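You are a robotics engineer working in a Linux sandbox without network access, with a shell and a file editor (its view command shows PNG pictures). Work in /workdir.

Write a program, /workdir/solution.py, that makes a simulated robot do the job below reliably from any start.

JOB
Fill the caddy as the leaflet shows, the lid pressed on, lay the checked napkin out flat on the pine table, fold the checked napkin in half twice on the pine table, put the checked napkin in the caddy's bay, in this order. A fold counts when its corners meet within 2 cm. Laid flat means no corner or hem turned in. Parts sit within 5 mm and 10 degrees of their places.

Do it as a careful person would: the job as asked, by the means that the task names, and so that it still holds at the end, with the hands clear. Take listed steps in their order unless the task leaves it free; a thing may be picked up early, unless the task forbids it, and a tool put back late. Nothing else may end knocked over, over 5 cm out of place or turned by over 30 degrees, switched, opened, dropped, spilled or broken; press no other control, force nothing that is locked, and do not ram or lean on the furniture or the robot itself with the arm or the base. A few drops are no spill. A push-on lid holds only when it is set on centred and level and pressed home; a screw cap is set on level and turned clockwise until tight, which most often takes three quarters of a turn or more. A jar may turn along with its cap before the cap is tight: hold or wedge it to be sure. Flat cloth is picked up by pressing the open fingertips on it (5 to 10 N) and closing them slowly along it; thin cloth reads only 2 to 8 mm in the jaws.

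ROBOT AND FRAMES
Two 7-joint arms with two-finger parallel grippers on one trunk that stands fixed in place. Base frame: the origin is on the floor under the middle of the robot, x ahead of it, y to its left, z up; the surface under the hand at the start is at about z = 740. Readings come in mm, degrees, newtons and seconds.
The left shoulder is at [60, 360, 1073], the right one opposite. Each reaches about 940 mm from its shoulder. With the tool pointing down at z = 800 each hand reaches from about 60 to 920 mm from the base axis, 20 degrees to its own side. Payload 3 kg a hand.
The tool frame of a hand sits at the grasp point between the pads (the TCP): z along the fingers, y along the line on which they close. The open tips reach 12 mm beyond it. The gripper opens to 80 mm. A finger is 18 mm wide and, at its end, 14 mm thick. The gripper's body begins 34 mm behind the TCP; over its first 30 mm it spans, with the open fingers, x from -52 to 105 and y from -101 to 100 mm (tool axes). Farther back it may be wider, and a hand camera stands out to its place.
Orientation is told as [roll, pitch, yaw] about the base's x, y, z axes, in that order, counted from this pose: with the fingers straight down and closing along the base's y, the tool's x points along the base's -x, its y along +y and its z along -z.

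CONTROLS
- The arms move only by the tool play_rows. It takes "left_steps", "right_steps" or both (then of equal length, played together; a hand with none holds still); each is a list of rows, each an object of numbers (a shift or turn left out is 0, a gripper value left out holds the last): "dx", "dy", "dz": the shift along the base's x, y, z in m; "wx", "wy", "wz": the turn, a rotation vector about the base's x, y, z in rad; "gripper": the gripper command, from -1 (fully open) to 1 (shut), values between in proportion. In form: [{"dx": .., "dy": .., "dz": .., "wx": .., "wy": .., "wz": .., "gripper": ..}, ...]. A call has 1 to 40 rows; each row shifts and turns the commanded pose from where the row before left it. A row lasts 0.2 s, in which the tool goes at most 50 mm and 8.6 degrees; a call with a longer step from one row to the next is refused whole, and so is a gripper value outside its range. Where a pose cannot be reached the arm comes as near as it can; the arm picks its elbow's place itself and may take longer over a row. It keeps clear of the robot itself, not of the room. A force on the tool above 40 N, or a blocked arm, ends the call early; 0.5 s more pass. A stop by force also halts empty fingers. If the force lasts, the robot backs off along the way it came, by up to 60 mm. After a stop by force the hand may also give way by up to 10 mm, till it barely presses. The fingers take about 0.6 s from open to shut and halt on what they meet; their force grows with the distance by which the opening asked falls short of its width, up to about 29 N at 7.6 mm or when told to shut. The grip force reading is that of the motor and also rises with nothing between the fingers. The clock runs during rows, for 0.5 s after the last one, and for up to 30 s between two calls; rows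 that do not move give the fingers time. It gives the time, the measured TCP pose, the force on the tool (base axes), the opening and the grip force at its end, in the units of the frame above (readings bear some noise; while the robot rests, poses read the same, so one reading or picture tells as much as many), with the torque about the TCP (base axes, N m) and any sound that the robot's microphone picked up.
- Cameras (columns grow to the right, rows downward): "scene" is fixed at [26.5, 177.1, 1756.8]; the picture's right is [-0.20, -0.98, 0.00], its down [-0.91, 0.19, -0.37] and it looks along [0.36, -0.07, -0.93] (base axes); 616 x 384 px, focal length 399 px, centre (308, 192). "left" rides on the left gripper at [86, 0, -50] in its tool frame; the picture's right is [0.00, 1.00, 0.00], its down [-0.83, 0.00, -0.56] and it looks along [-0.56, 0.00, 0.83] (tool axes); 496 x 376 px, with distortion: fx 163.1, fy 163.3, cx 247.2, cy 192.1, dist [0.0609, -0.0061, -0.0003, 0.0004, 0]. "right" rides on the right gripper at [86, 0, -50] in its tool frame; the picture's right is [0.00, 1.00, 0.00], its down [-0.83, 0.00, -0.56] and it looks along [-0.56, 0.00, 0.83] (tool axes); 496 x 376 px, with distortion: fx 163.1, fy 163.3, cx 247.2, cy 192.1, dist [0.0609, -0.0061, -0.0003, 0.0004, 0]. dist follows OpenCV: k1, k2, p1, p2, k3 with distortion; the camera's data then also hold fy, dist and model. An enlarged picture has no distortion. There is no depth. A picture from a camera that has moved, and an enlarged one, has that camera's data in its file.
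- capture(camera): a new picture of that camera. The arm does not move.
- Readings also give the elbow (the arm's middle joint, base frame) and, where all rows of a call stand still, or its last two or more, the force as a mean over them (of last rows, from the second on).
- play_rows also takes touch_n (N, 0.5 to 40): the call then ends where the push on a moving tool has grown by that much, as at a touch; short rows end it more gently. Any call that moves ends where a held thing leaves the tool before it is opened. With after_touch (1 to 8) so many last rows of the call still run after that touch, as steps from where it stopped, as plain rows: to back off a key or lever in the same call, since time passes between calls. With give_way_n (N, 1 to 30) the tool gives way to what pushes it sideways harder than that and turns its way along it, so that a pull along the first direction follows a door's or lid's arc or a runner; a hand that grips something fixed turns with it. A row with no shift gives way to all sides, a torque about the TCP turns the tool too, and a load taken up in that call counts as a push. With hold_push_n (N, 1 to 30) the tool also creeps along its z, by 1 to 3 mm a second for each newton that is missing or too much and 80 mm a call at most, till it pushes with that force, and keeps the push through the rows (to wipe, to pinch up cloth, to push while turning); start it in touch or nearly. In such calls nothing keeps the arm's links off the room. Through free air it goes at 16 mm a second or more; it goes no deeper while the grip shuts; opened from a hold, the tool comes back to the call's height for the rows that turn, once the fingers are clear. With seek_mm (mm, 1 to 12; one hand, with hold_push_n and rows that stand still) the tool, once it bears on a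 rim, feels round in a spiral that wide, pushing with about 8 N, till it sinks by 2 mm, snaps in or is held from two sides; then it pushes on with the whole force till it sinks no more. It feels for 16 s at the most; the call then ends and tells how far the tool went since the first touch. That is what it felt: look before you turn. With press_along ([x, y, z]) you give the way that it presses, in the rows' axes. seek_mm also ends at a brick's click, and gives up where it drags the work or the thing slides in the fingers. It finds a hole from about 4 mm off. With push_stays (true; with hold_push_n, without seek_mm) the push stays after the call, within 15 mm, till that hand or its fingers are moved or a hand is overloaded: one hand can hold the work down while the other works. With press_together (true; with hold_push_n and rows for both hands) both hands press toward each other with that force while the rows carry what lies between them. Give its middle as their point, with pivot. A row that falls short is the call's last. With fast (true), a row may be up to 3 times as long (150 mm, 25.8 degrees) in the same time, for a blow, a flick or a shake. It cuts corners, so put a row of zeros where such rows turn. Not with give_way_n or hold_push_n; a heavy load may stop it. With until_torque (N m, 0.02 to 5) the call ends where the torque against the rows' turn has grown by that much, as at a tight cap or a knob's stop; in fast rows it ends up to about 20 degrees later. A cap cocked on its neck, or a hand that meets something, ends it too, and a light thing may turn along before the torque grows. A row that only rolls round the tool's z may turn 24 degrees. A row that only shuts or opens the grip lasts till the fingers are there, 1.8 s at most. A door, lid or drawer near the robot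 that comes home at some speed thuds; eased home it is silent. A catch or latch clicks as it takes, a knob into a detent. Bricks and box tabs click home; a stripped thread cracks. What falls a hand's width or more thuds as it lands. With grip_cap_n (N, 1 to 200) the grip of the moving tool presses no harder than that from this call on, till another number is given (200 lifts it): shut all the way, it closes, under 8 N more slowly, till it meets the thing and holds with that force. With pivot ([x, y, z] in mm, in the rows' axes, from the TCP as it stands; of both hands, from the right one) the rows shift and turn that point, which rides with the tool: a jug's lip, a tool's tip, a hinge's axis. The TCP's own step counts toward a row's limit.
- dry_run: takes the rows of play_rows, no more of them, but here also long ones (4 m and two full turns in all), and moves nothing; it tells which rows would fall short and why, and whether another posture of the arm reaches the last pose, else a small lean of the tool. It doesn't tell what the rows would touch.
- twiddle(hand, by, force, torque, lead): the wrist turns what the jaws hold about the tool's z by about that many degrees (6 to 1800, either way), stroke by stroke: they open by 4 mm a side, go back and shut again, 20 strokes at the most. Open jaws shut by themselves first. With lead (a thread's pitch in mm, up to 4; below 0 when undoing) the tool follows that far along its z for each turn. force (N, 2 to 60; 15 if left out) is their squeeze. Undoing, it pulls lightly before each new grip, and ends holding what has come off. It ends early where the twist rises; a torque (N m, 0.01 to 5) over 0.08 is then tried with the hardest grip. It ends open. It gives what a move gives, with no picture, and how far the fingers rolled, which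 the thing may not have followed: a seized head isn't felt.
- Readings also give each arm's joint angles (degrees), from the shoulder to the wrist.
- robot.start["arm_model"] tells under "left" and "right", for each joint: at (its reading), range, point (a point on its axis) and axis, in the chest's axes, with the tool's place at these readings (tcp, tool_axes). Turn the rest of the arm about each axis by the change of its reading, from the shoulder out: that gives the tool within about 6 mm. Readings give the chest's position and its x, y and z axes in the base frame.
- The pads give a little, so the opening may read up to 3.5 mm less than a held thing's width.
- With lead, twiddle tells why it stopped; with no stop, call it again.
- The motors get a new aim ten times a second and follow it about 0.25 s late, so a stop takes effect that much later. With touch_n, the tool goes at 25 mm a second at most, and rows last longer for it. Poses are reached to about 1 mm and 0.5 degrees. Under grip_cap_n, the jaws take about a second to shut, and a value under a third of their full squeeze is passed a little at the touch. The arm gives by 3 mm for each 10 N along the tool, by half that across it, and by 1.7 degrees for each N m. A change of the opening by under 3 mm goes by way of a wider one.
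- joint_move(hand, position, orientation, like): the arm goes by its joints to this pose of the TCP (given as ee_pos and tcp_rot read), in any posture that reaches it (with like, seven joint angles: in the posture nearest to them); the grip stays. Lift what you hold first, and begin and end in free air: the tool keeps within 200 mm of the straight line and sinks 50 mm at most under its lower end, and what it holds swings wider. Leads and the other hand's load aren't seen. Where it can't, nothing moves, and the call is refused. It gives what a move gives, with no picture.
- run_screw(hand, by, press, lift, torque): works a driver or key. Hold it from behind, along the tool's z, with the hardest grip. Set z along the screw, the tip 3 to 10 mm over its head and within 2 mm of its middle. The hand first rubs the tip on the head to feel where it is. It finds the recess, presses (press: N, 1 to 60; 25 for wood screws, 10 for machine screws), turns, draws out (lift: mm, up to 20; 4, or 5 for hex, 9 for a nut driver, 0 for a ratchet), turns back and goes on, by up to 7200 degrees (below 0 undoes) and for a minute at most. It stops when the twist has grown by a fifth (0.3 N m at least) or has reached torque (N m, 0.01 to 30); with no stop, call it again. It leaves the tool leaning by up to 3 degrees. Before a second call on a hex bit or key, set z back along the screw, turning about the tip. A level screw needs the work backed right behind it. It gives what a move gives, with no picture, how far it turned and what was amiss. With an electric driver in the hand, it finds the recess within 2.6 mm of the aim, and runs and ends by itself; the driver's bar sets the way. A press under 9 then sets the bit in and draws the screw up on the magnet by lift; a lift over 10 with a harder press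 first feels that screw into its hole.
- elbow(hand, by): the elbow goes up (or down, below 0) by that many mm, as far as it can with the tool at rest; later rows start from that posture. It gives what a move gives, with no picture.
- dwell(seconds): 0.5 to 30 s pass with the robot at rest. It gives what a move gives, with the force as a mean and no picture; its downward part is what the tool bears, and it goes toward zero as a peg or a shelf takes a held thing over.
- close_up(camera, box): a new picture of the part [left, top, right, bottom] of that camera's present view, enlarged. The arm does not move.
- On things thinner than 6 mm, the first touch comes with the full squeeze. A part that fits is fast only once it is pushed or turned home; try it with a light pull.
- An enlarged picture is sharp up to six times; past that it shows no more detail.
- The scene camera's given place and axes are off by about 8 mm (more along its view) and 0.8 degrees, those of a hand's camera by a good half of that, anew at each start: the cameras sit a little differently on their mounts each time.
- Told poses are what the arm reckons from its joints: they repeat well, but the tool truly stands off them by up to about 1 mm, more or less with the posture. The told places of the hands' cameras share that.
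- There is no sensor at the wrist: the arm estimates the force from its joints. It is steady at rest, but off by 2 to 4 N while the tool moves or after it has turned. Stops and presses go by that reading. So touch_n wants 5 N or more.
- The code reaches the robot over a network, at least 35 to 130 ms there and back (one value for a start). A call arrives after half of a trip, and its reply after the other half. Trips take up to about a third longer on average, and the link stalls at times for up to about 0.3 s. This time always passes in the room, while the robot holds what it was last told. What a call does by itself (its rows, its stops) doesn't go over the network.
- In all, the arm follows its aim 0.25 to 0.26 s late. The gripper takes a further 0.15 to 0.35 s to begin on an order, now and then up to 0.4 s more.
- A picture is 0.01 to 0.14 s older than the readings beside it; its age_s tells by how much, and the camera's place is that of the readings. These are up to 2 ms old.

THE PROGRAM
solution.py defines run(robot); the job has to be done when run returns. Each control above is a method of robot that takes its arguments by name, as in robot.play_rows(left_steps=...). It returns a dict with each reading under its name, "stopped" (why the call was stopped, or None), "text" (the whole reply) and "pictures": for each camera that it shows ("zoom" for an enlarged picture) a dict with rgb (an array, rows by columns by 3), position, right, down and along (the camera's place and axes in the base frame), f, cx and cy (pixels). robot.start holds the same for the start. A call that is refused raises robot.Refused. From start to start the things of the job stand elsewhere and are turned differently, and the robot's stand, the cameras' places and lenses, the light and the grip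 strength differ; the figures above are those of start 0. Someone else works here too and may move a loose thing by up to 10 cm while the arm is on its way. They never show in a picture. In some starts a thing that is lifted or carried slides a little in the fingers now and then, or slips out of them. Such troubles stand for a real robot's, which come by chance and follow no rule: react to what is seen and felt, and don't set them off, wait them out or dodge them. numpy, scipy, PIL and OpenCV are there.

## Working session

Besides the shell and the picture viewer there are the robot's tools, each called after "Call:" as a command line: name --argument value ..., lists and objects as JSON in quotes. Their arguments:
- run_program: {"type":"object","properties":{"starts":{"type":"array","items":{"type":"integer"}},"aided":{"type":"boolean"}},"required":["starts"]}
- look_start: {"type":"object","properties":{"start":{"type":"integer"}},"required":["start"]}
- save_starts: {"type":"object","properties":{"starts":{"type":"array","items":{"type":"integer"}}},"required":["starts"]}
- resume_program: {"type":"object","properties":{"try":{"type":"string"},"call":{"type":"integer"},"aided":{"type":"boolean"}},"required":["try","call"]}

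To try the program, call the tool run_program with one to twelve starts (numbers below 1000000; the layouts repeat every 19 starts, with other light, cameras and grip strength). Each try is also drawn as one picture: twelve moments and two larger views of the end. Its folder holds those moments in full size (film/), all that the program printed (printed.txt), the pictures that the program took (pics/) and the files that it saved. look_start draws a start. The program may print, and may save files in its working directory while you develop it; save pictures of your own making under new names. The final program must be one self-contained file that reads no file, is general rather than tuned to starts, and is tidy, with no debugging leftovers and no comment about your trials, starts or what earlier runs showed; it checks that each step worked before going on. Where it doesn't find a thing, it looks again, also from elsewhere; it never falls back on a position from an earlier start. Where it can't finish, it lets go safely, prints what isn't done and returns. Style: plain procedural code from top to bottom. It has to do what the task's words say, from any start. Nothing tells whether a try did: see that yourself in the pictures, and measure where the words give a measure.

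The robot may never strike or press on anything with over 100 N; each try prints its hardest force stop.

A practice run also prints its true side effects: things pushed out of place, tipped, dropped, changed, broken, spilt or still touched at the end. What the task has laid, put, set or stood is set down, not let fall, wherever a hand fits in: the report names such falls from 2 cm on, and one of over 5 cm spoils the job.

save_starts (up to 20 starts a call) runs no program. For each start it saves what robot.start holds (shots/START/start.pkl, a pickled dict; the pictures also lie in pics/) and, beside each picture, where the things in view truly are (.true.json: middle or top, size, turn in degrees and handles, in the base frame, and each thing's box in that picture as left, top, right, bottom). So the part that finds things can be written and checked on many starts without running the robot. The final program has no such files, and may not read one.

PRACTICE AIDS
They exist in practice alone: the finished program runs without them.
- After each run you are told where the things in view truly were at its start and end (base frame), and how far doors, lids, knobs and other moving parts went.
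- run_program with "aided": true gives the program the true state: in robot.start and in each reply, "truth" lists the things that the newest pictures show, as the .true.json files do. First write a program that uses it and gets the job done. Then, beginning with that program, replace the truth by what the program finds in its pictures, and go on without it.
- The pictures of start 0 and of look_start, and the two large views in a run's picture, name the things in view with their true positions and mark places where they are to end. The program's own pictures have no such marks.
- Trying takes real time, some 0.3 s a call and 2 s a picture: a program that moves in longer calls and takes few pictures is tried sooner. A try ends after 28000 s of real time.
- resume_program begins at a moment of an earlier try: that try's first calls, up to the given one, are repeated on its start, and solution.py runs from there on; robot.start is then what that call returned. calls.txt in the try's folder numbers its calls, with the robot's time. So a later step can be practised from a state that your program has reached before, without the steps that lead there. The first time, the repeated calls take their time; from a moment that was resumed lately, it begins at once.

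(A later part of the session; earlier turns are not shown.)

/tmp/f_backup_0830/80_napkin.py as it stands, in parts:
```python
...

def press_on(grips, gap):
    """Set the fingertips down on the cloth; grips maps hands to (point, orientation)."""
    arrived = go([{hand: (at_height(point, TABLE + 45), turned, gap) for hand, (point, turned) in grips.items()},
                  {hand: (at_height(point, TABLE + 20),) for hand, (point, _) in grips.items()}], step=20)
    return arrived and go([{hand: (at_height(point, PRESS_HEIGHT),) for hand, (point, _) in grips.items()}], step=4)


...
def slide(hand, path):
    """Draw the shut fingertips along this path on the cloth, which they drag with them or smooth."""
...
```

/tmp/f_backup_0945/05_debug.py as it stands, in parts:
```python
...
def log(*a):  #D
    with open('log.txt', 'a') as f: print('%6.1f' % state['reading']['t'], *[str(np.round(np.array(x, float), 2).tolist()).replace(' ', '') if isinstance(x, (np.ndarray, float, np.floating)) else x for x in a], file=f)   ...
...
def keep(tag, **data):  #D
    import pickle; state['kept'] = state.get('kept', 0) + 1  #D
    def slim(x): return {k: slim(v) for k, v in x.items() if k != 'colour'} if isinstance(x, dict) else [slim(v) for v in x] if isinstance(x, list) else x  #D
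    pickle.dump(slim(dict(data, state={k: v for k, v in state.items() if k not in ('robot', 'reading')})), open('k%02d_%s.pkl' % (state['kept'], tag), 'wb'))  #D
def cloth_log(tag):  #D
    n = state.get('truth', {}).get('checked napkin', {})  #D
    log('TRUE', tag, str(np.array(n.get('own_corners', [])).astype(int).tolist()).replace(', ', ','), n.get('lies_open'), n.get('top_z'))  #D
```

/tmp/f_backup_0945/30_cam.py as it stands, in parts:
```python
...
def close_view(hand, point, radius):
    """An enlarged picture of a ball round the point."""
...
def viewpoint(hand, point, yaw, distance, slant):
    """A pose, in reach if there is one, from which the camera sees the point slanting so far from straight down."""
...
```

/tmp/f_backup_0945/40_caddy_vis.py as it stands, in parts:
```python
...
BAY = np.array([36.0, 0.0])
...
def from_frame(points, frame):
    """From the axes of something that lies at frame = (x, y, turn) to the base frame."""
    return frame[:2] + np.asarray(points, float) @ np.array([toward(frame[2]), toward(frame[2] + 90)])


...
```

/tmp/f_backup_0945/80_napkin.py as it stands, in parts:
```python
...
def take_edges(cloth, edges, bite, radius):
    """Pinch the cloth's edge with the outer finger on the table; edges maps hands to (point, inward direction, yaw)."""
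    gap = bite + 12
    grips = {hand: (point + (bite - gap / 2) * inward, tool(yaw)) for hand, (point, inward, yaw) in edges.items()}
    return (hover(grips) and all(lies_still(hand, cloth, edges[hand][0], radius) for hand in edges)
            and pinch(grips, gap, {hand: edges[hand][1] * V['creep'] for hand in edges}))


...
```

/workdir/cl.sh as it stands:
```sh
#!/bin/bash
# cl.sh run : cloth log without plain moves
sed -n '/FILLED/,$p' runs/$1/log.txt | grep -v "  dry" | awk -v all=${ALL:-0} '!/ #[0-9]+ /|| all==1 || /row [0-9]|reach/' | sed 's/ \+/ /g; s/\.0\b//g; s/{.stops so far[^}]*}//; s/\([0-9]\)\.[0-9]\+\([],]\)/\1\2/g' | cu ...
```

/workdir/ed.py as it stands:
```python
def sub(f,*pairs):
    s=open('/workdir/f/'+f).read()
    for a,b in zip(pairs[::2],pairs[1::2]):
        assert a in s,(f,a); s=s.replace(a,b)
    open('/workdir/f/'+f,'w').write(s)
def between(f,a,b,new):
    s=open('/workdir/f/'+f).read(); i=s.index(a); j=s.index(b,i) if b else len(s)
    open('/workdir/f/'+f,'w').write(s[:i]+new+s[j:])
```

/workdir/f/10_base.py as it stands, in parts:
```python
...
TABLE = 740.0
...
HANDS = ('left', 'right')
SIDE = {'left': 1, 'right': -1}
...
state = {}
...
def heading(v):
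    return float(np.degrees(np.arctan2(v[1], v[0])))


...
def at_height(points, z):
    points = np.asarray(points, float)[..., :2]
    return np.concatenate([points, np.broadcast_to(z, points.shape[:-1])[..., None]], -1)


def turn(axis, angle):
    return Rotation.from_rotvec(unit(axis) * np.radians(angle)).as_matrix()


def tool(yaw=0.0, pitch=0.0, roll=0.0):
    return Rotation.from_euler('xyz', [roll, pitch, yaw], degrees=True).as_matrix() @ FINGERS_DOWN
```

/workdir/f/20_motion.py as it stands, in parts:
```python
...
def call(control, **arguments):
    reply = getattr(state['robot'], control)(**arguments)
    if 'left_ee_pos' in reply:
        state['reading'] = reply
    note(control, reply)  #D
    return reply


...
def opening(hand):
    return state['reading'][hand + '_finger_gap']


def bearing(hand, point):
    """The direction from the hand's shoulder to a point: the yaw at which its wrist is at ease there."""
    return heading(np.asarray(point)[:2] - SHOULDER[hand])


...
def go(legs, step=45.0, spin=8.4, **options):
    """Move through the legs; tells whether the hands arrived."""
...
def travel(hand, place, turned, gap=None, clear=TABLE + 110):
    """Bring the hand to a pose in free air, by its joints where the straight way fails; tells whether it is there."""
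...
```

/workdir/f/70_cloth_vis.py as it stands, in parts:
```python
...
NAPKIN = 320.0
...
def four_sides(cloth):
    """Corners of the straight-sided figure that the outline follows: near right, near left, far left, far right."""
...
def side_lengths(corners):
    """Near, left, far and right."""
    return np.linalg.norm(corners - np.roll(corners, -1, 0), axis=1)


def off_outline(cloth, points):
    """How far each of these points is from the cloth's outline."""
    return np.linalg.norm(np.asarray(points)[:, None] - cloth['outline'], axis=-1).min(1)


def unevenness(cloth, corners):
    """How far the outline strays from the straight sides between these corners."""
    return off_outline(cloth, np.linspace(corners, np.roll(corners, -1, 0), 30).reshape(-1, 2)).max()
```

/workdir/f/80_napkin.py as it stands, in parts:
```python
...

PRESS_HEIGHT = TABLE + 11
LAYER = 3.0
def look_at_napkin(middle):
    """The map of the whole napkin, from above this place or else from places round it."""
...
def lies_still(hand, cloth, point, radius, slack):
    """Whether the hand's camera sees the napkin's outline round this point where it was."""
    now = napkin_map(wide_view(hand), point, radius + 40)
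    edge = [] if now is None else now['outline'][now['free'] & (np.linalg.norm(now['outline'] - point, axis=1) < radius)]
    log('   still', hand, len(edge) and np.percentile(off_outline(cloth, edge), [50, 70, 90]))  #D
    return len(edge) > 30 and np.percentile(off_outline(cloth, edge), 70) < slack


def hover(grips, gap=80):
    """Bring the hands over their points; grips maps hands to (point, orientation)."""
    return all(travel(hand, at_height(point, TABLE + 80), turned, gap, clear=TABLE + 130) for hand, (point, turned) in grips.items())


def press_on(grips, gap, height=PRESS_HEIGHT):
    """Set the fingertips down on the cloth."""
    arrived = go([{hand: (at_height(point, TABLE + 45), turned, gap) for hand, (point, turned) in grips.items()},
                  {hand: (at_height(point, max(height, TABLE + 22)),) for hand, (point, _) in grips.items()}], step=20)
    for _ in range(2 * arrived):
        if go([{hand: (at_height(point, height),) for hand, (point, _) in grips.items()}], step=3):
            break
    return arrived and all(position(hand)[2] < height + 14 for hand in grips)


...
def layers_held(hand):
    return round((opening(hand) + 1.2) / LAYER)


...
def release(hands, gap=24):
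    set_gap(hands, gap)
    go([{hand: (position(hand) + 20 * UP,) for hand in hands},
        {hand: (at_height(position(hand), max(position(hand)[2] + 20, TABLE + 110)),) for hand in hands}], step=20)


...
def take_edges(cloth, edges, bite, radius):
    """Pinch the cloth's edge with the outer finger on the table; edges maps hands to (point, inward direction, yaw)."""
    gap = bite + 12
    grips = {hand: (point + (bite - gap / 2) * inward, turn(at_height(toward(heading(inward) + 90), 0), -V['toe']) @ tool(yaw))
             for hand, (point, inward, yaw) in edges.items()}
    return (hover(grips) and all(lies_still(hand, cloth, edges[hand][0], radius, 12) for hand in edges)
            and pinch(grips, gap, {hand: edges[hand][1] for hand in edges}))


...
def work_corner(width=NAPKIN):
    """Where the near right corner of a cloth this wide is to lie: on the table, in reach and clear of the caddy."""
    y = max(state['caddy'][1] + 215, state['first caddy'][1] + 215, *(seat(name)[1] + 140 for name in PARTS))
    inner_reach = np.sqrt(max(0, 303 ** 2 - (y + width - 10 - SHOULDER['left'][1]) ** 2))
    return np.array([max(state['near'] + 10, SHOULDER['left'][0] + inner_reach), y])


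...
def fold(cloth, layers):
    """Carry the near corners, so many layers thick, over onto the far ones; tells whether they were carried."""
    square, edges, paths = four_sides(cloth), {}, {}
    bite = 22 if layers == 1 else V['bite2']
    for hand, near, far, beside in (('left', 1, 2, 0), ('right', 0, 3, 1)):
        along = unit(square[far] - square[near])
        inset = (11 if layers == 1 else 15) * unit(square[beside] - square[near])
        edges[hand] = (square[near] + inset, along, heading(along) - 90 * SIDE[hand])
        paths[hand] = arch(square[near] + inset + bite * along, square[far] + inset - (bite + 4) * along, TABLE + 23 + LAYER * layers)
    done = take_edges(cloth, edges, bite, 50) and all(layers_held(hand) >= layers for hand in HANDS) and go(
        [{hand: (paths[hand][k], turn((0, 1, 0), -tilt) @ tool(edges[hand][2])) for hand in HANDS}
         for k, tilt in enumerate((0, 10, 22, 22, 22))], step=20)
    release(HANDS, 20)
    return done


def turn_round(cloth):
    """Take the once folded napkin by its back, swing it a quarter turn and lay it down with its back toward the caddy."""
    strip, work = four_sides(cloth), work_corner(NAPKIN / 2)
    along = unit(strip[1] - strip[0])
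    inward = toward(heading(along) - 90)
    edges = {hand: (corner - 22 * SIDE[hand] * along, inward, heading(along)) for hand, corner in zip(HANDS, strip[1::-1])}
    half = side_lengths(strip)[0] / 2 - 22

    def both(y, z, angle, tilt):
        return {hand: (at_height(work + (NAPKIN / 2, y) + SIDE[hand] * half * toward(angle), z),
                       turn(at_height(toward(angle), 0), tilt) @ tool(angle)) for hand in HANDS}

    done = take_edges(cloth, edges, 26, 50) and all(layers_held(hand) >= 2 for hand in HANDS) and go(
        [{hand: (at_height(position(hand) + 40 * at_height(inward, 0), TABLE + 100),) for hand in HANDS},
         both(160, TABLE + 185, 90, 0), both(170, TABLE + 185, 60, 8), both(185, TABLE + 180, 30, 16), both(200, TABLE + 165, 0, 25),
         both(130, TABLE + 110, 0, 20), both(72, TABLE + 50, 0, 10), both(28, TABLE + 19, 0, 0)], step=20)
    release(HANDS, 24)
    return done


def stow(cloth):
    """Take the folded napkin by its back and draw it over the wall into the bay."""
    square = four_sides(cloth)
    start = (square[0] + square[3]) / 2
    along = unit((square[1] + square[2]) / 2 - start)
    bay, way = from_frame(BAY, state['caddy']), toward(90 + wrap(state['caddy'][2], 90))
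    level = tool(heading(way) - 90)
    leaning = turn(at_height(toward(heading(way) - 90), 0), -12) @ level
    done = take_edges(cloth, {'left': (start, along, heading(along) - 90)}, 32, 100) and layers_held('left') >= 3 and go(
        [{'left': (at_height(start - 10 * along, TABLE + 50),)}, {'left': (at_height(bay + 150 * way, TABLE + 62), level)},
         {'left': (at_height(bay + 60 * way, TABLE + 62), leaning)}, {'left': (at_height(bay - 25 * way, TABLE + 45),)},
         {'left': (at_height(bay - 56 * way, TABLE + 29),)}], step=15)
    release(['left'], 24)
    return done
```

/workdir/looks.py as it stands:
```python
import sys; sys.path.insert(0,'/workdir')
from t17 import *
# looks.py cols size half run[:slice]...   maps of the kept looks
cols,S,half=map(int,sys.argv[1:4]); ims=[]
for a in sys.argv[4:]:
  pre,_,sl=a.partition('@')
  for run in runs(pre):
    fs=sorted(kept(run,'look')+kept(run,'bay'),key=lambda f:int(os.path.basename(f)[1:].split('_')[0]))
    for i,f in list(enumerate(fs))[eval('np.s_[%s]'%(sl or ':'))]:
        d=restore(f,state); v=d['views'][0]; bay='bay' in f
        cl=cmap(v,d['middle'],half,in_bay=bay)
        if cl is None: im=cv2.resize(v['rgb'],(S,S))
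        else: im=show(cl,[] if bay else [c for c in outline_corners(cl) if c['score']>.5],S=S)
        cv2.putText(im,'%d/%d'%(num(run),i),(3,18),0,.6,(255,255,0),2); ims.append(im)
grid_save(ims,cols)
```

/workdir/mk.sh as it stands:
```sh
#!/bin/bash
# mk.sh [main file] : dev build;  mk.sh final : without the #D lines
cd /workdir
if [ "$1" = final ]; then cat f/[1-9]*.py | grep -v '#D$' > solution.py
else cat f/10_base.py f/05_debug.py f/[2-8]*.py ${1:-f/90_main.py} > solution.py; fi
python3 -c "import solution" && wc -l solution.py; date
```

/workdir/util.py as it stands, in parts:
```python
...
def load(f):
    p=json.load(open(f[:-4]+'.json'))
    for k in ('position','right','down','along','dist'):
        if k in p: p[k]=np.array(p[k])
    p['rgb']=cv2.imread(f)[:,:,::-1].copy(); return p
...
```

```bash
cd /workdir; cat > sh.sh <<'E'
#!/bin/bash
awk -v a=$2 -v b=$3 '$1+0>=a && $1+0<=b' runs/$1/log.txt | sed 's/{.stop.*//; s/ \+/ /g; s/ j[-0-9]\+,[-0-9,]*//g; s/(the readings.*//; s/\.0\b//g' | cut -c1-${W:-190}
E
chmod +x sh.sh; ./sh.sh 020_start69 100 116; ./sh.sh 020_start70 114 135; ./sh.sh 020_start72 42 59; grep -n "TRUE" runs/020_start70/log.txt | sed -n 3,4p; grep -n "" runs/020_start58/calls.txt | sed -n 72,80p | cut -c1-100; ls runs/020_start58/*look*
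```

```text
 101.1 #68 L[669.9,450.9,762.4][0.2,0,-97.6] F[0.9,2.2,2.8] g33.6 R[631.5,150.2,762.1][0,0.1,82.8] F[0.7,-0.9,-1] g33.9 
 102.6 #69 L[670.2,450.7,753.8][0.2,0.1,-97.6] F[-0.5,2.3,7.3] g33.6 R[631.5,150.8,753.5][0,0,82.8] F[-0.3,-2,0.2] g33.9 
 104 #70 L[666.6,451.2,753.7][0.1,0.1,-97.6] F[-1.5,2.1,8.8] g25.8 R[627.4,152,753.7][-0.3,0.2,82.8] F[-0.7,-1.1,2.8] g25.2 
 106.4 #71 L[661.9,451.9,753.8][0.2,0.2,-97.5] F[-1.2,1.1,12.7] g16.2 R[623,152.2,753.7][-0.3,0.1,82.7] F[-0.7,-2.3,3.8] g17.4 
 108.5 #72 L[659,452.2,753.6][0.4,0.2,-97.5] F[3.1,1.9,7.3] g7.8 R[618.8,152.7,753.7][-0.1,0,82.6] F[-1.2,-1.3,3.2] g7.8 
 114.3 #73 L[654.5,452.5,753.7][0.5,0.3,-97.5] F[2.4,2.5,6.9] g1.4 R[615.6,153.5,753.6][-0.2,-0.1,82.5] F[0.5,-2,5.2] g0 
 115.3 #74 L[652.8,452.9,767.8][0.3,0.3,-97.6] F[1.6,1.3,1] g1.4 R[614,153.1,767.5][0,0.1,82.6] F[1,-2.3,-3.4] g0 
 115.3 pinch [1.4, 0]
 116.1 #74 L[613.8,517.6,762.6][0.3,-0.2,-95.8] F[2.8,0.3,1.2] g34.4 R[583.4,223.6,761.5][0.1,-0.3,84.4] F[1.6,0,0.1] g33.7 
 117.5 #75 L[614.3,518.1,752.7][0.2,-0.2,-95.8] F[2.7,0.1,5.1] g34.6 R[583.5,223.3,753.2][0.1,-0.3,84.4] F[1.1,-0.2,4.1] g33.7 
 118.8 #76 L[609.3,518.7,752.9][0.1,-0.2,-95.8] F[2.8,-0.4,5] g25.6 R[579.2,224.4,753.2][0.2,-0.4,84.4] F[2.1,-0.3,3.6] g25.7 
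 125 #77 L[605.7,519.3,753.1][0.2,-0.1,-95.9] F[3.2,0.4,4.8] g17.5 R[575,224.6,753.2][0.3,-0.2,84.2] F[0.9,0.2,3.4] g16.7 
 127.3 #78 L[601,519.2,752.7][0.2,0,-95.9] F[3.3,0.6,4.8] g2.5 R[570.6,224.7,753.4][0.2,-0.3,84.3] F[1.6,0.8,2.8] g7.6 
 133.1 #79 L[597,519.5,752.9][0.3,0.1,-95.9] F[4,-0.3,4.8] g0 R[566.7,225,753.4][0.1,-0.4,84.2] F[2.3,1.8,2.8] g0 
 134.8 #80 L[596.4,519.8,768.2][0.2,0,-95.9] F[3.6,-0.1,0.1] g0 R[566.4,225.1,768.4][0.2,-0.3,84.3] F[0.8,1,-1.8] g0 
 134.8 pinch [0, 0]
 43.6 #31 L[401.4,318.8,761.5][0,0.1,-60.6] F[-0.4,0.9,-0.9] g42 R[490.4,123,762.8][0,-0.2,117.4] F[-1,-1.3,-3.7] g42 
 45.2 #32 L[401.4,318.5,753.2][0,0,-60.7] F[1.1,0.5,1.5] g42 R[490.5,123.1,753.7][0,-0.3,117.4] F[-0.1,-1.7,1] g42.1 
 47.3 #33 L[400.3,318.9,753.6][-0.2,0.1,-60.8] F[-0.1,0.6,2.7] g35.1 R[490.5,123.6,753.8][-0.2,-0.2,117.5] F[-0.1,0.1,1.3] g35.3 
 49.9 #34 L[400.8,318.3,753][0,-0.1,-60.8] F[-5.1,0.1,22.4] g28 R[490,123.8,753.7][0,-0.1,117.7] F[1.9,-1.3,1.3] g27.9 
 51.4 #35 L[401.5,318.6,753.1][0,0.1,-60.8] F[-2.1,-2.7,12] g21.1 R[489.8,123.7,753.7][0,0,117.7] F[0.2,-1.6,4.8] g21.1 
 53.6 #36 L[401,318.6,753.3][0.1,0.1,-60.8] F[-2.4,0.1,10.7] g5.7 R[490.1,123.8,753.8][-0.1,0,117.8] F[-0.1,-1.2,0.9] g13.3 
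 56.4 #37 L[401.3,318.9,753.3][0.2,0.1,-60.6] F[0.3,1.1,8.1] g7.7 R[490.3,123.9,753.7][-0.2,-0.2,117.9] F[0.7,-1.8,3.9] g6.4 
 57.6 #38 L[401.3,318.7,753.3][-0.1,-0.1,-60.6] F[-0.9,1.9,8.7] g0 R[490.4,123.7,753.7][-0.2,-0.4,117.7] F[0.7,0.4,1.7] g2.1 
 58.6 #39 L[401.1,319.1,769.1][-0.2,-0.1,-60.6] F[1.5,0.4,0] g0 R[489.5,122.6,767.9][0,-0.2,117.6] F[-0.5,-2.3,-3.9] g2.1 
 58.6 pinch [0, 2.1]
61: 104.1 TRUE look [[618,528,741],[587,213,741],[294,233,741],[305,542,748]] 0.92 756.0
81: 146.5 TRUE look [[619,530,741],[584,217,741],[294,233,741],[305,542,747]] 0.91 756.0
72:72 123.5 s play_rows
73:73 125.1 s elbow
74:74 125.2 s close_up
75:75 125.5 s close_up
76:76 129.2 s play_rows
77:77 133.5 s play_rows
78:78 133.6 s close_up
79:79 133.7 s close_up
80:80 135.2 s play_rows
runs/020_start58/k03_look.pkl
runs/020_start58/k11_look.pkl
runs/020_start58/k16_look.pkl
runs/020_start58/k17_look.pkl
runs/020_start58/k18_look.pkl
```

```bash
cd /workdir; python3 - <<'E'
from ed import *
between('80_napkin.py','def turn_round(','def stow(','''def slide(cloth, start, end, offsets):
    """Press the open fingertips on the folded napkin and slide it from one frame (x, y, turn) to another.

    The offsets are the hands' places on the frame's first axis."""
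    def grips(frame):
        return {hand: (from_frame((offset, 0), frame), tool(frame[2] - 90 - 90 * SIDE[hand])) for hand, offset in offsets.items()}

    done = hover(grips(start)) and all(lies_still(hand, cloth, point, 110, 12) for hand, (point, _) in grips(start).items()) and press_on(grips(start), 80)
    for share in np.linspace(0, 1, 9)[1:]:
        frame = start + (end - start) * [share, share ** 2, share]
        leg = {hand: (at_height(point, PRESS_HEIGHT), turned) for hand, (point, turned) in grips(frame).items()}
        done = done and any(go([leg], step=8, spin=4) for _ in range(4))
    release(offsets, 80)
    return done


def turn_strip(cloth):
    """Turn the once folded napkin a quarter turn, so that its two ends are the near and the far one."""
    strip = four_sides(cloth)
    start = np.append(strip.mean(0), heading(strip[1] + strip[2] - strip[0] - strip[3]))
    return slide(cloth, start, np.append(work_corner(NAPKIN / 2) + (NAPKIN / 2, NAPKIN / 4), 0), {'left': 120, 'right': -130})


def turn_packet(cloth):
    """Turn the twice folded napkin a quarter turn, so that its back faces the bay."""
    square = four_sides(cloth)
    start = np.append(square.mean(0), heading(square[1] + square[2] - square[0] - square[3]))
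    return slide(cloth, start, np.array([from_frame(BAY, state['caddy'])[0], work_corner()[1] + 95, 180]), {'left': 0})


''')
sub('80_napkin.py',"PRESS_HEIGHT = TABLE + 11","PRESS_HEIGHT = TABLE + 10",
"def press_on(grips, gap, height=PRESS_HEIGHT):\n    \"\"\"Set the fingertips down on the cloth.\"\"\"\n","def press_on(grips, gap):\n    \"\"\"Set the fingertips down on the cloth.\"\"\"\n    height = PRESS_HEIGHT\n",
" and all(layers_held(hand) >= layers for hand in HANDS) and go(\n        [{hand: (paths[hand][k], turn((0, 1, 0), -tilt) @ tool(edges[hand][2])) for hand in HANDS}\n         for k, tilt in enumerate((0, 10, 22, 22, 22))], step=20)",
"""
    legs = [{hand: (paths[hand][k], turn((0, 1, 0), -tilt) @ tool(edges[hand][2])) for hand in HANDS}
            for k, tilt in enumerate((0, 10, 22, 22, 22))]
    if done and layers > 1: go(legs[:2], step=20); legs = legs[2:]; [call('close_up', camera=h, box=[60, 60, 436, 345]) for h in HANDS]; cloth_log('held'); log(opening('left'), opening('right'))  #D
    done = done and go(legs, step=20)""",
"{hand: edges[hand][1] for hand in edges}","{hand: edges[hand][1] * V['creep'] for hand in edges}",
" and layers_held('left') >= 3","")
E
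cat > rs.py <<'E'
import pickle, os
V = {}
def restore_state(robot, path):
    state.update(pickle.load(open('/workdir/runs/' + path, 'rb'))['state']); state.update(robot=robot, reading=robot.start)
    for v in state.get('survey', []): v['colour'] = np.log(cv2.GaussianBlur(v['rgb'].astype(np.float32), (0, 0), 0.7) + 8)
def variant():
    for k in range(100):
        try: os.close(os.open('/workdir/cnt/%d' % k, os.O_CREAT | os.O_EXCL)); return k
        except FileExistsError: pass
def report(tag, middle):
    cloth = look_at_napkin(middle)
    q = four_sides(cloth); log('QUAD', tag, q.round(), side_lengths(q).round(), off_outline(cloth, q).round(), unevenness(cloth, q), cloth['share'])
    return cloth
def bay_look():
    bay = from_frame(BAY, state['caddy'])
    travel('left', *viewpoint('left', at_height(bay, TABLE), bearing('left', bay), 300, 10), 80)
    view = close_view('left', at_height(bay, TABLE), 140); keep('bay', views=[view], middle=bay); cloth_log('bay')
def run(robot):
    try: experiment(robot)
    except Exception:
        import traceback; log('CRASH', traceback.format_exc()); print('CRASH', traceback.format_exc()[-200:])
E
cat > x6.py <<'E'
def experiment(robot):
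    global PRESS_HEIGHT
    restore_state(robot, '020_start58/k11_look.pkl')
    k = variant()
    V.update(zip(('toe', 'bite2', 'creep', 'depth'), [(1, 26, 1, 751), (1, 40, 1, 750), (2.5, 40, .5, 749.5), (1, 30, 0, 751), (2, 18, 1, 749.5), (0, 34, 1, 748)][k]))
    log('FILLED', k, str(V)[1:-1]); work = work_corner()
    PRESS_HEIGHT = V['depth']
    cloth = report('fold1', work + [240, 160])
    log(turn_strip(cloth)); cloth = report('turned', work + [140, 100])
    log(fold(cloth, 2)); cloth = report('fold2', work + [200, 90])
    log(turn_packet(cloth)); cloth = report('packet', work + [200, 90])
    log(stow(cloth)); bay_look()
E
rm -f cnt/*; cat rs.py x6.py > /tmp/main.py; ./mk.sh /tmp/main.py; sed -n '/^def fold/,/^def slide/p' f/80_napkin.py
```

```text
1486 solution.py
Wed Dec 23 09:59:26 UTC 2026
def fold(cloth, layers):
    """Carry the near corners, so many layers thick, over onto the far ones; tells whether they were carried."""
    square, edges, paths = four_sides(cloth), {}, {}
    bite = 22 if layers == 1 else V['bite2']
    for hand, near, far, beside in (('left', 1, 2, 0), ('right', 0, 3, 1)):
        along = unit(square[far] - square[near])
        inset = (11 if layers == 1 else 15) * unit(square[beside] - square[near])
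        edges[hand] = (square[near] + inset, along, heading(along) - 90 * SIDE[hand])
        paths[hand] = arch(square[near] + inset + bite * along, square[far] + inset - (bite + 4) * along, TABLE + 23 + LAYER * layers)
    done = take_edges(cloth, edges, bite, 50)
    legs = [{hand: (paths[hand][k], turn((0, 1, 0), -tilt) @ tool(edges[hand][2])) for hand in HANDS}
            for k, tilt in enumerate((0, 10, 22, 22, 22))]
    if done and layers > 1: go(legs[:2], step=20); legs = legs[2:]; [call('close_up', camera=h, box=[60, 60, 436, 345]) for h in HANDS]; cloth_log('held'); log(opening('left'), opening('right'))  #D
    done = done and go(legs, step=20)
    release(HANDS, 20)
    return done


def slide(cloth, start, end, offsets):
```

Call:
resume_program --try "020_start58" --call 75 --aided true

```text
start 58: the program ran to its end; ended at 267 s after 87 calls; force stops 7, the hardest at 43 N; side effects: caddy chili on the floor; picture: runs/021_start58/film.png
truly, at the start (base frame, mm): supper caddy middle [545.0, -141.0, 755.0], turned -90.0 degrees; chili shaker middle [321.0, 58.0, 772.0], turned 103.0 degrees; salt shaker middle [382.0, -105.0, 784.0], turned 91.0 degrees; pepper shaker middle [314.0, -112.0, 772.0], turned -141.0 degrees; butter pot middle [313.0, -287.0, 766.0], turned 72.0 degrees; butter pot lid middle [403.0, -339.0, 753.0], turned -16.0 degrees; checked napkin middle [534.0, 210.0, 755.0], its own corners [[571.0, 241.0, 741.0], [617.0, 161.0, 756.0], [542.0, 89.0, 741.0], [450.0, 322.0, 741.0]], 33% lying open; pine table top [695.0, 150.0, 740.0], turned 90.0 degrees; caddy's bay top [545.0, -105.0, 746.0], turned 90.0 degrees; shaker board middle [369.0, -111.0, 746.0], turned -92.0 degrees
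truly, at the end (base frame, mm): supper caddy middle [545.0, -141.0, 755.0], turned -90.0 degrees; chili shaker middle [296.0, 73.0, 32.0], turned -170.0 degrees; salt shaker middle [383.0, -106.0, 784.0], turned 91.0 degrees; pepper shaker middle [314.0, -112.0, 772.0], turned -141.0 degrees; butter pot middle [313.0, -287.0, 766.0], turned 71.0 degrees; butter pot lid middle [403.0, -339.0, 753.0], turned -16.0 degrees; checked napkin middle [538.0, -111.0, 750.0], its own corners [[618.0, -24.0, 750.0], [511.0, -193.0, 753.0], [590.0, -25.0, 750.0], [615.0, -23.0, 750.0]], 25% lying open; pine table top [695.0, 150.0, 740.0], turned 90.0 degrees; caddy's bay top [545.0, -105.0, 746.0], turned 90.0 degrees; shaker board middle [370.0, -111.0, 746.0], turned -92.0 degrees
```

```bash
cd /workdir; ls cnt runs | tail -5; ALL=0 W=175 ./cl.sh 021_start58 | grep -v "still\|elbow\|as far as" | sed 's/{.*//; s/(the reading.*//; s/ j[-0-9]\+,[-0-9,]*//g'; python3 looks.py 5 300 200 021_start58
```

```text
020_start69
020_start70
020_start71
020_start72
021_start58
 125.5 FILLED 0 'toe': 1, 'bite2': 26, 'creep': 1, 'depth': 751
 126.5 TRUE look [[667,405,748],[681,87,741],[672,91,756],[662,407,746]] 0.49 756
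 126.5 QUAD fold1 [[524,75],[506,404],[669,408],[679,91]] [330,163,317,157] [5,1,2,2] 5.23 0.5
 149 #68 L[627,229,754][0,0,-159] F[1,0,3] g79.6 R[392,145,754][-0,0,19] F[1,1,0] g80 row 4 (right hand): force passed its limit at 41 N 
 155.2 True
 157 joint move right [400,-540,1050]
 167.1 TRUE look [[639,68,749],[323,76,741],[327,85,756],[641,72,747]] 0.49 756
 167.1 QUAD turned [[326,79],[319,235],[649,228],[640,66]] [157,329,163,315] [0,3,4,4] 4.5 0.5
 186.5 #89 L[340,220,753][1,0,-91] F[-1,-1,5] g15.6 R[346,94,754][-1,-0,87] F[-1,0,0] g15.4 row 1 (left hand): force passed its limit at 40 N 
 188.6 #90 L[341,219,753][1,0,-91] F[0,-0,5] g3.8 R[346,94,754][-1,-0,87] F[0,1,0] g8.2 row 2 (left hand): force passed its limit at 40 N 
 190.1 #91 L[341,219,754][1,-0,-91] F[-0,-1,2] g7.6 row 2 (left hand): force passed its limit at 40 N 
 191.6 #92 L[345,218,754][1,-0,-91] F[0,0,1] g1.8 R[350,95,754][-1,-0,87] F[0,0,1] g2 row 2 (left hand): force passed its limit at 40 N 
 192.7 #93 row 2 (left hand): force passed its limit at 40 N 
 194.8 pinch [1, 2]
 197.1 TRUE held [[640,68,749],[373,171,741],[455,96,858],[642,72,747]] 0.37 861
 197.1 1.8 2
 205.1 True
 212.4 TRUE look [[640,67,748],[482,190,754],[646,92,742],[643,72,746]] 0.25 764
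 212.4 QUAD fold2 [[486,69],[489,237],[656,230],[647,66]] [167,167,164,161] [2,4,9,6] 9.29 0.26
 225.4 #114 row 2 (left hand): force passed its limit at 43 N 
 233.1 True
 234.9 TRUE look [[623,242,748],[506,81,753],[596,248,741],[618,245,745]] 0.25 764
 234.9 QUAD packet [[460,86],[460,252],[626,250],[626,87]] [167,166,162,166] [2,7,6,1] 7.48 0.26
 256.7 pinch [3]
 264.8 True
 266.6 TRUE bay [[618,-24,750],[511,-193,753],[590,-25,750],[615,-23,750]] 0.25 767
```

View /workdir/v/a.png

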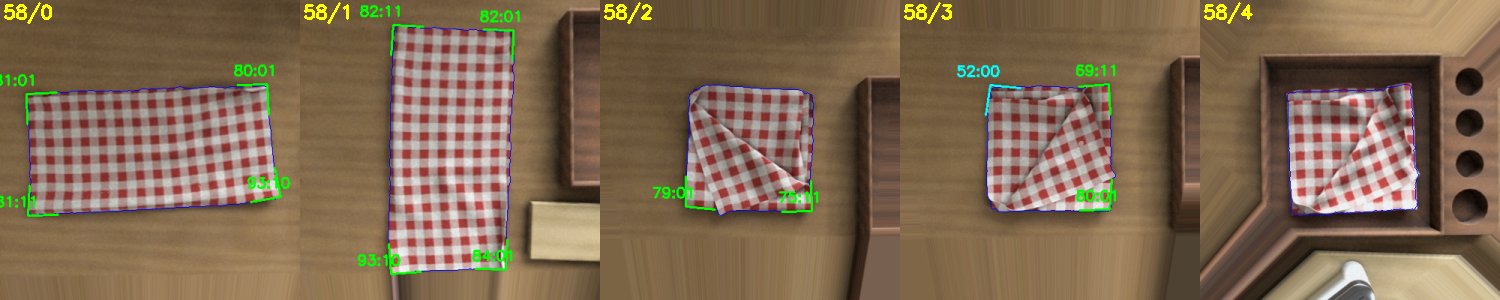

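```bash
cd /workdir && ls && wc -l f/*.py && cat f/10_base.py f/20_motion.py
```

```text
b.sh
cl.sh
cnt
dev.py
ed.py
f
ids.py
kin.py
lg.sh
looks.py
m.py
mk.sh
mm.py
pics
rs.py
runs
sh.sh
sheet.py
shots
solution.py
src
start0
t1.py
t10.py
t11.py
t12.py
t13.py
t14.py
t15.py
t16.py
t17.py
t18.py
t19.py
t2.py
t20.py
t3.py
t4.py
t5.py
t6.py
t7.py
t8.py
t9.py
util.py
v
x1.py
x2.py
x3.py
x4.py
x5.py
x6.py
   20 f/05_debug.py
   50 f/10_base.py
  150 f/20_motion.py
  115 f/30_cam.py
   97 f/40_caddy_vis.py
  169 f/50_parts_vis.py
  374 f/60_fill.py
  127 f/70_cloth_vis.py
  345 f/80_napkin.py
    6 f/85_begin.py
   10 f/90_main.py
 1463 total
"""Fill the supper caddy, then spread the checked napkin, fold it twice and lay it in the caddy's bay."""
import cv2
import numpy as np
from scipy.optimize import least_squares
from scipy.spatial.transform import Rotation

# Lengths are in mm and angles in degrees, in the base frame.
TABLE = 740.0
UP = np.array([0.0, 0.0, 1.0])
FINGERS_DOWN = np.diag([-1.0, 1.0, -1.0])
CAMERA_ON_TOOL = np.array([86.0, 0.0, -50.0])
SHOULDER = {'left': np.array([60.0, 360.0]), 'right': np.array([60.0, -360.0])}
HANDS = ('left', 'right')
SIDE = {'left': 1, 'right': -1}

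# What the program has learnt so far: the last reading, the cameras' mounts, the caddy's place and so on.
state = {}


# ---------------------------------------------------------------- geometry

def unit(v):
    return np.asarray(v, float) / np.linalg.norm(v)


def heading(v):
    return float(np.degrees(np.arctan2(v[1], v[0])))


def toward(angle):
    return np.array([np.cos(np.radians(angle)), np.sin(np.radians(angle))])


def wrap(angle, period=360.0):
    return (angle + period / 2) % period - period / 2


def at_height(points, z):
    points = np.asarray(points, float)[..., :2]
    return np.concatenate([points, np.broadcast_to(z, points.shape[:-1])[..., None]], -1)


def turn(axis, angle):
    return Rotation.from_rotvec(unit(axis) * np.radians(angle)).as_matrix()


def tool(yaw=0.0, pitch=0.0, roll=0.0):
    return Rotation.from_euler('xyz', [roll, pitch, yaw], degrees=True).as_matrix() @ FINGERS_DOWN


# ---------------------------------------------------------------- moving

class GiveUp(Exception):
    """A step of the job cannot be finished."""


def call(control, **arguments):
    reply = getattr(state['robot'], control)(**arguments)
    if 'left_ee_pos' in reply:
        state['reading'] = reply
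    note(control, reply)  #D
    return reply


def try_call(control, **arguments):
    """Like call, but gives None if the robot refuses."""
    try:
        return call(control, **arguments)
    except state['robot'].Refused:
        log('   refused', control, __import__('sys').exc_info()[1])  #D
        return None


def position(hand):
    return np.array(state['reading'][hand + '_ee_pos'], float)


def orientation(hand):
    return tool(*state['reading'][hand + '_tcp_rot'][::-1])


def opening(hand):
    return state['reading'][hand + '_finger_gap']


def bearing(hand, point):
    """The direction from the hand's shoulder to a point: the yaw at which its wrist is at ease there."""
    return heading(np.asarray(point)[:2] - SHOULDER[hand])


def row(shift=(0, 0, 0), spin=(0, 0, 0), gap=None):
    values = dict(zip(('dx', 'dy', 'dz', 'wx', 'wy', 'wz'), map(float, [*np.divide(shift, 1000), *spin])))
    return values if gap is None else dict(values, gripper=float(np.clip(1 - gap / 40, -1, 1)))


def rows_through(legs, step, spin):
    """Rows for each hand. A leg maps hands to (place, orientation, gap); what is left out or None stays."""
    hands = sorted({hand for leg in legs for hand in leg})
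    poses = {hand: (position(hand), orientation(hand)) for hand in hands}
    rows = {hand: [] for hand in hands}
    for leg in legs:
        changes = {}
        for hand in hands:
            place, turned, gap = (*leg.get(hand, ()), None, None, None)[:3]
            place = poses[hand][0] if place is None else np.asarray(place, float)
            turned = poses[hand][1] if turned is None else turned
            changes[hand] = (place - poses[hand][0], Rotation.from_matrix(turned @ poses[hand][1].T).as_rotvec(), gap)
            poses[hand] = (place, turned)
        count = max(max(np.linalg.norm(shift) / step, np.degrees(np.linalg.norm(twist)) / spin)
                    for shift, twist, _ in changes.values())
        count = max(1, int(np.ceil(count)))
        for hand, (shift, twist, gap) in changes.items():
            rows[hand] += [row(shift / count, twist / count, gap)] * count
    return rows, poses


def go(legs, step=45.0, spin=8.4, **options):
    """Move through the legs; tells whether the hands arrived."""
    rows, poses = rows_through(legs, step, spin)
    for first in range(0, max(map(len, rows.values())), 40):
        if call('play_rows', **{hand + '_steps': rows[hand][first:first + 40] for hand in rows}, **options)['stopped']:
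            return False
    return all(np.linalg.norm(position(hand) - place) < 8 and np.trace(turned @ orientation(hand).T) > 2.99
               for hand, (place, turned) in poses.items())


def move(hand, place=None, turned=None, gap=None, **options):
    return go([{hand: (place, turned, gap)}], **options)


def in_reach(legs):
    """Whether a dry run gets through these legs."""
    rows, _ = rows_through(legs, 400.0, 60.0)
    reply = try_call('dry_run', **{hand + '_steps': steps for hand, steps in rows.items()})
    return reply is not None and not any('fall short' in key for key in reply)


def wrist_roll(hand, point, turned):
    """How far the wrist is rolled from the middle of its range."""
    return wrap(heading(turned[:, 1]) - 90 - bearing(hand, point) + 45 * SIDE[hand])


def reach_strain(hand, place, turned):
    """How far the wrist would be from where the arm holds it with ease; 0 well within reach."""
    wrist = place - 210 * turned[:, 2]
    stretch = np.linalg.norm(wrist - at_height(SHOULDER[hand], 1073.0))
    other = np.linalg.norm(wrist[:2] - SHOULDER[hand] * [1, -1])
    return max(0, 330 - stretch, stretch - 770, 250 - other) + 3 * max(0, abs(wrist_roll(hand, wrist, turned)) - 135)


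def way_to(hand, place, turned, gap=None, clear=TABLE + 110):
    """Legs to a pose: up to a clear height, across with the wrist turning the way that it can, and down."""
    here, now = position(hand), orientation(hand)
    legs = [{hand: (at_height(here, clear),)}] if here[2] < clear - 5 else []
    start, end = at_height(here, max(here[2], clear)), at_height(place, max(place[2], clear))
    yaws = [wrist_roll(hand, point, axes) + bearing(hand, point) - 45 * SIDE[hand] for point, axes in ((here, now), (place, turned))]
    if abs(yaws[1] - yaws[0]) > 120:
        legs.append({hand: ((start + end) / 2, tool(np.mean(yaws)))})
    legs.append({hand: (end, turned, gap)})
    return legs + ([{hand: (place,)}] if end[2] > place[2] else [])


def set_gap(hands, gap):
    call('play_rows', **{hand + '_steps': [row(gap=gap), row()] for hand in hands})


def raise_elbow(hand):
    """Bring the elbow back up if it has drifted to one side."""
    wrist = position(hand) - 210 * orientation(hand)[:, 2]
    if abs((state['reading'][hand + '_elbow'][:2] - SHOULDER[hand]) @ toward(bearing(hand, wrist) + 90)) > 90:
        log('   elbow', hand, np.array(state['reading'][hand + '_joint angles']).round(), state['reading'][hand + '_elbow'])  #D
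        try_call('elbow', hand=hand, by=400)
        log('   elbow', hand, np.array(state['reading'][hand + '_joint angles']).round(), state['reading'][hand + '_elbow'])  #D


def travel(hand, place, turned, gap=None, clear=TABLE + 110):
    """Bring the hand to a pose in free air, by its joints where the straight way fails; tells whether it is there."""
    if not go(way_to(hand, place, turned, gap, clear)):
        move(hand, at_height(position(hand), max(position(hand)[2], clear + 100)))
        facing = bearing(hand, place)
        easy = [-SIDE[hand] * facing, 10, 0, 115, 0, 55, SIDE[hand] * wrist_roll(hand, place, turned) - 45]
        log('   joint move', hand, place)  #D
        if not (try_call('joint_move', hand=hand, position=list(at_height(place, max(place[2], clear + 100))), like=easy,
                        orientation=list(Rotation.from_matrix(turned @ FINGERS_DOWN).as_euler('xyz', degrees=True)))
                and move(hand, place, turned, gap)):
            return False
    raise_elbow(hand)
    return True


def park(hand):
    place = np.array([400.0, 540.0 * SIDE[hand], 1050.0])
    if np.linalg.norm(position(hand) - place) > 20:
        travel(hand, place, tool(10 * SIDE[hand]), 80, clear=TABLE + 160)


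def make_room_for(hand):
    park('left' if hand == 'right' else 'right')
```

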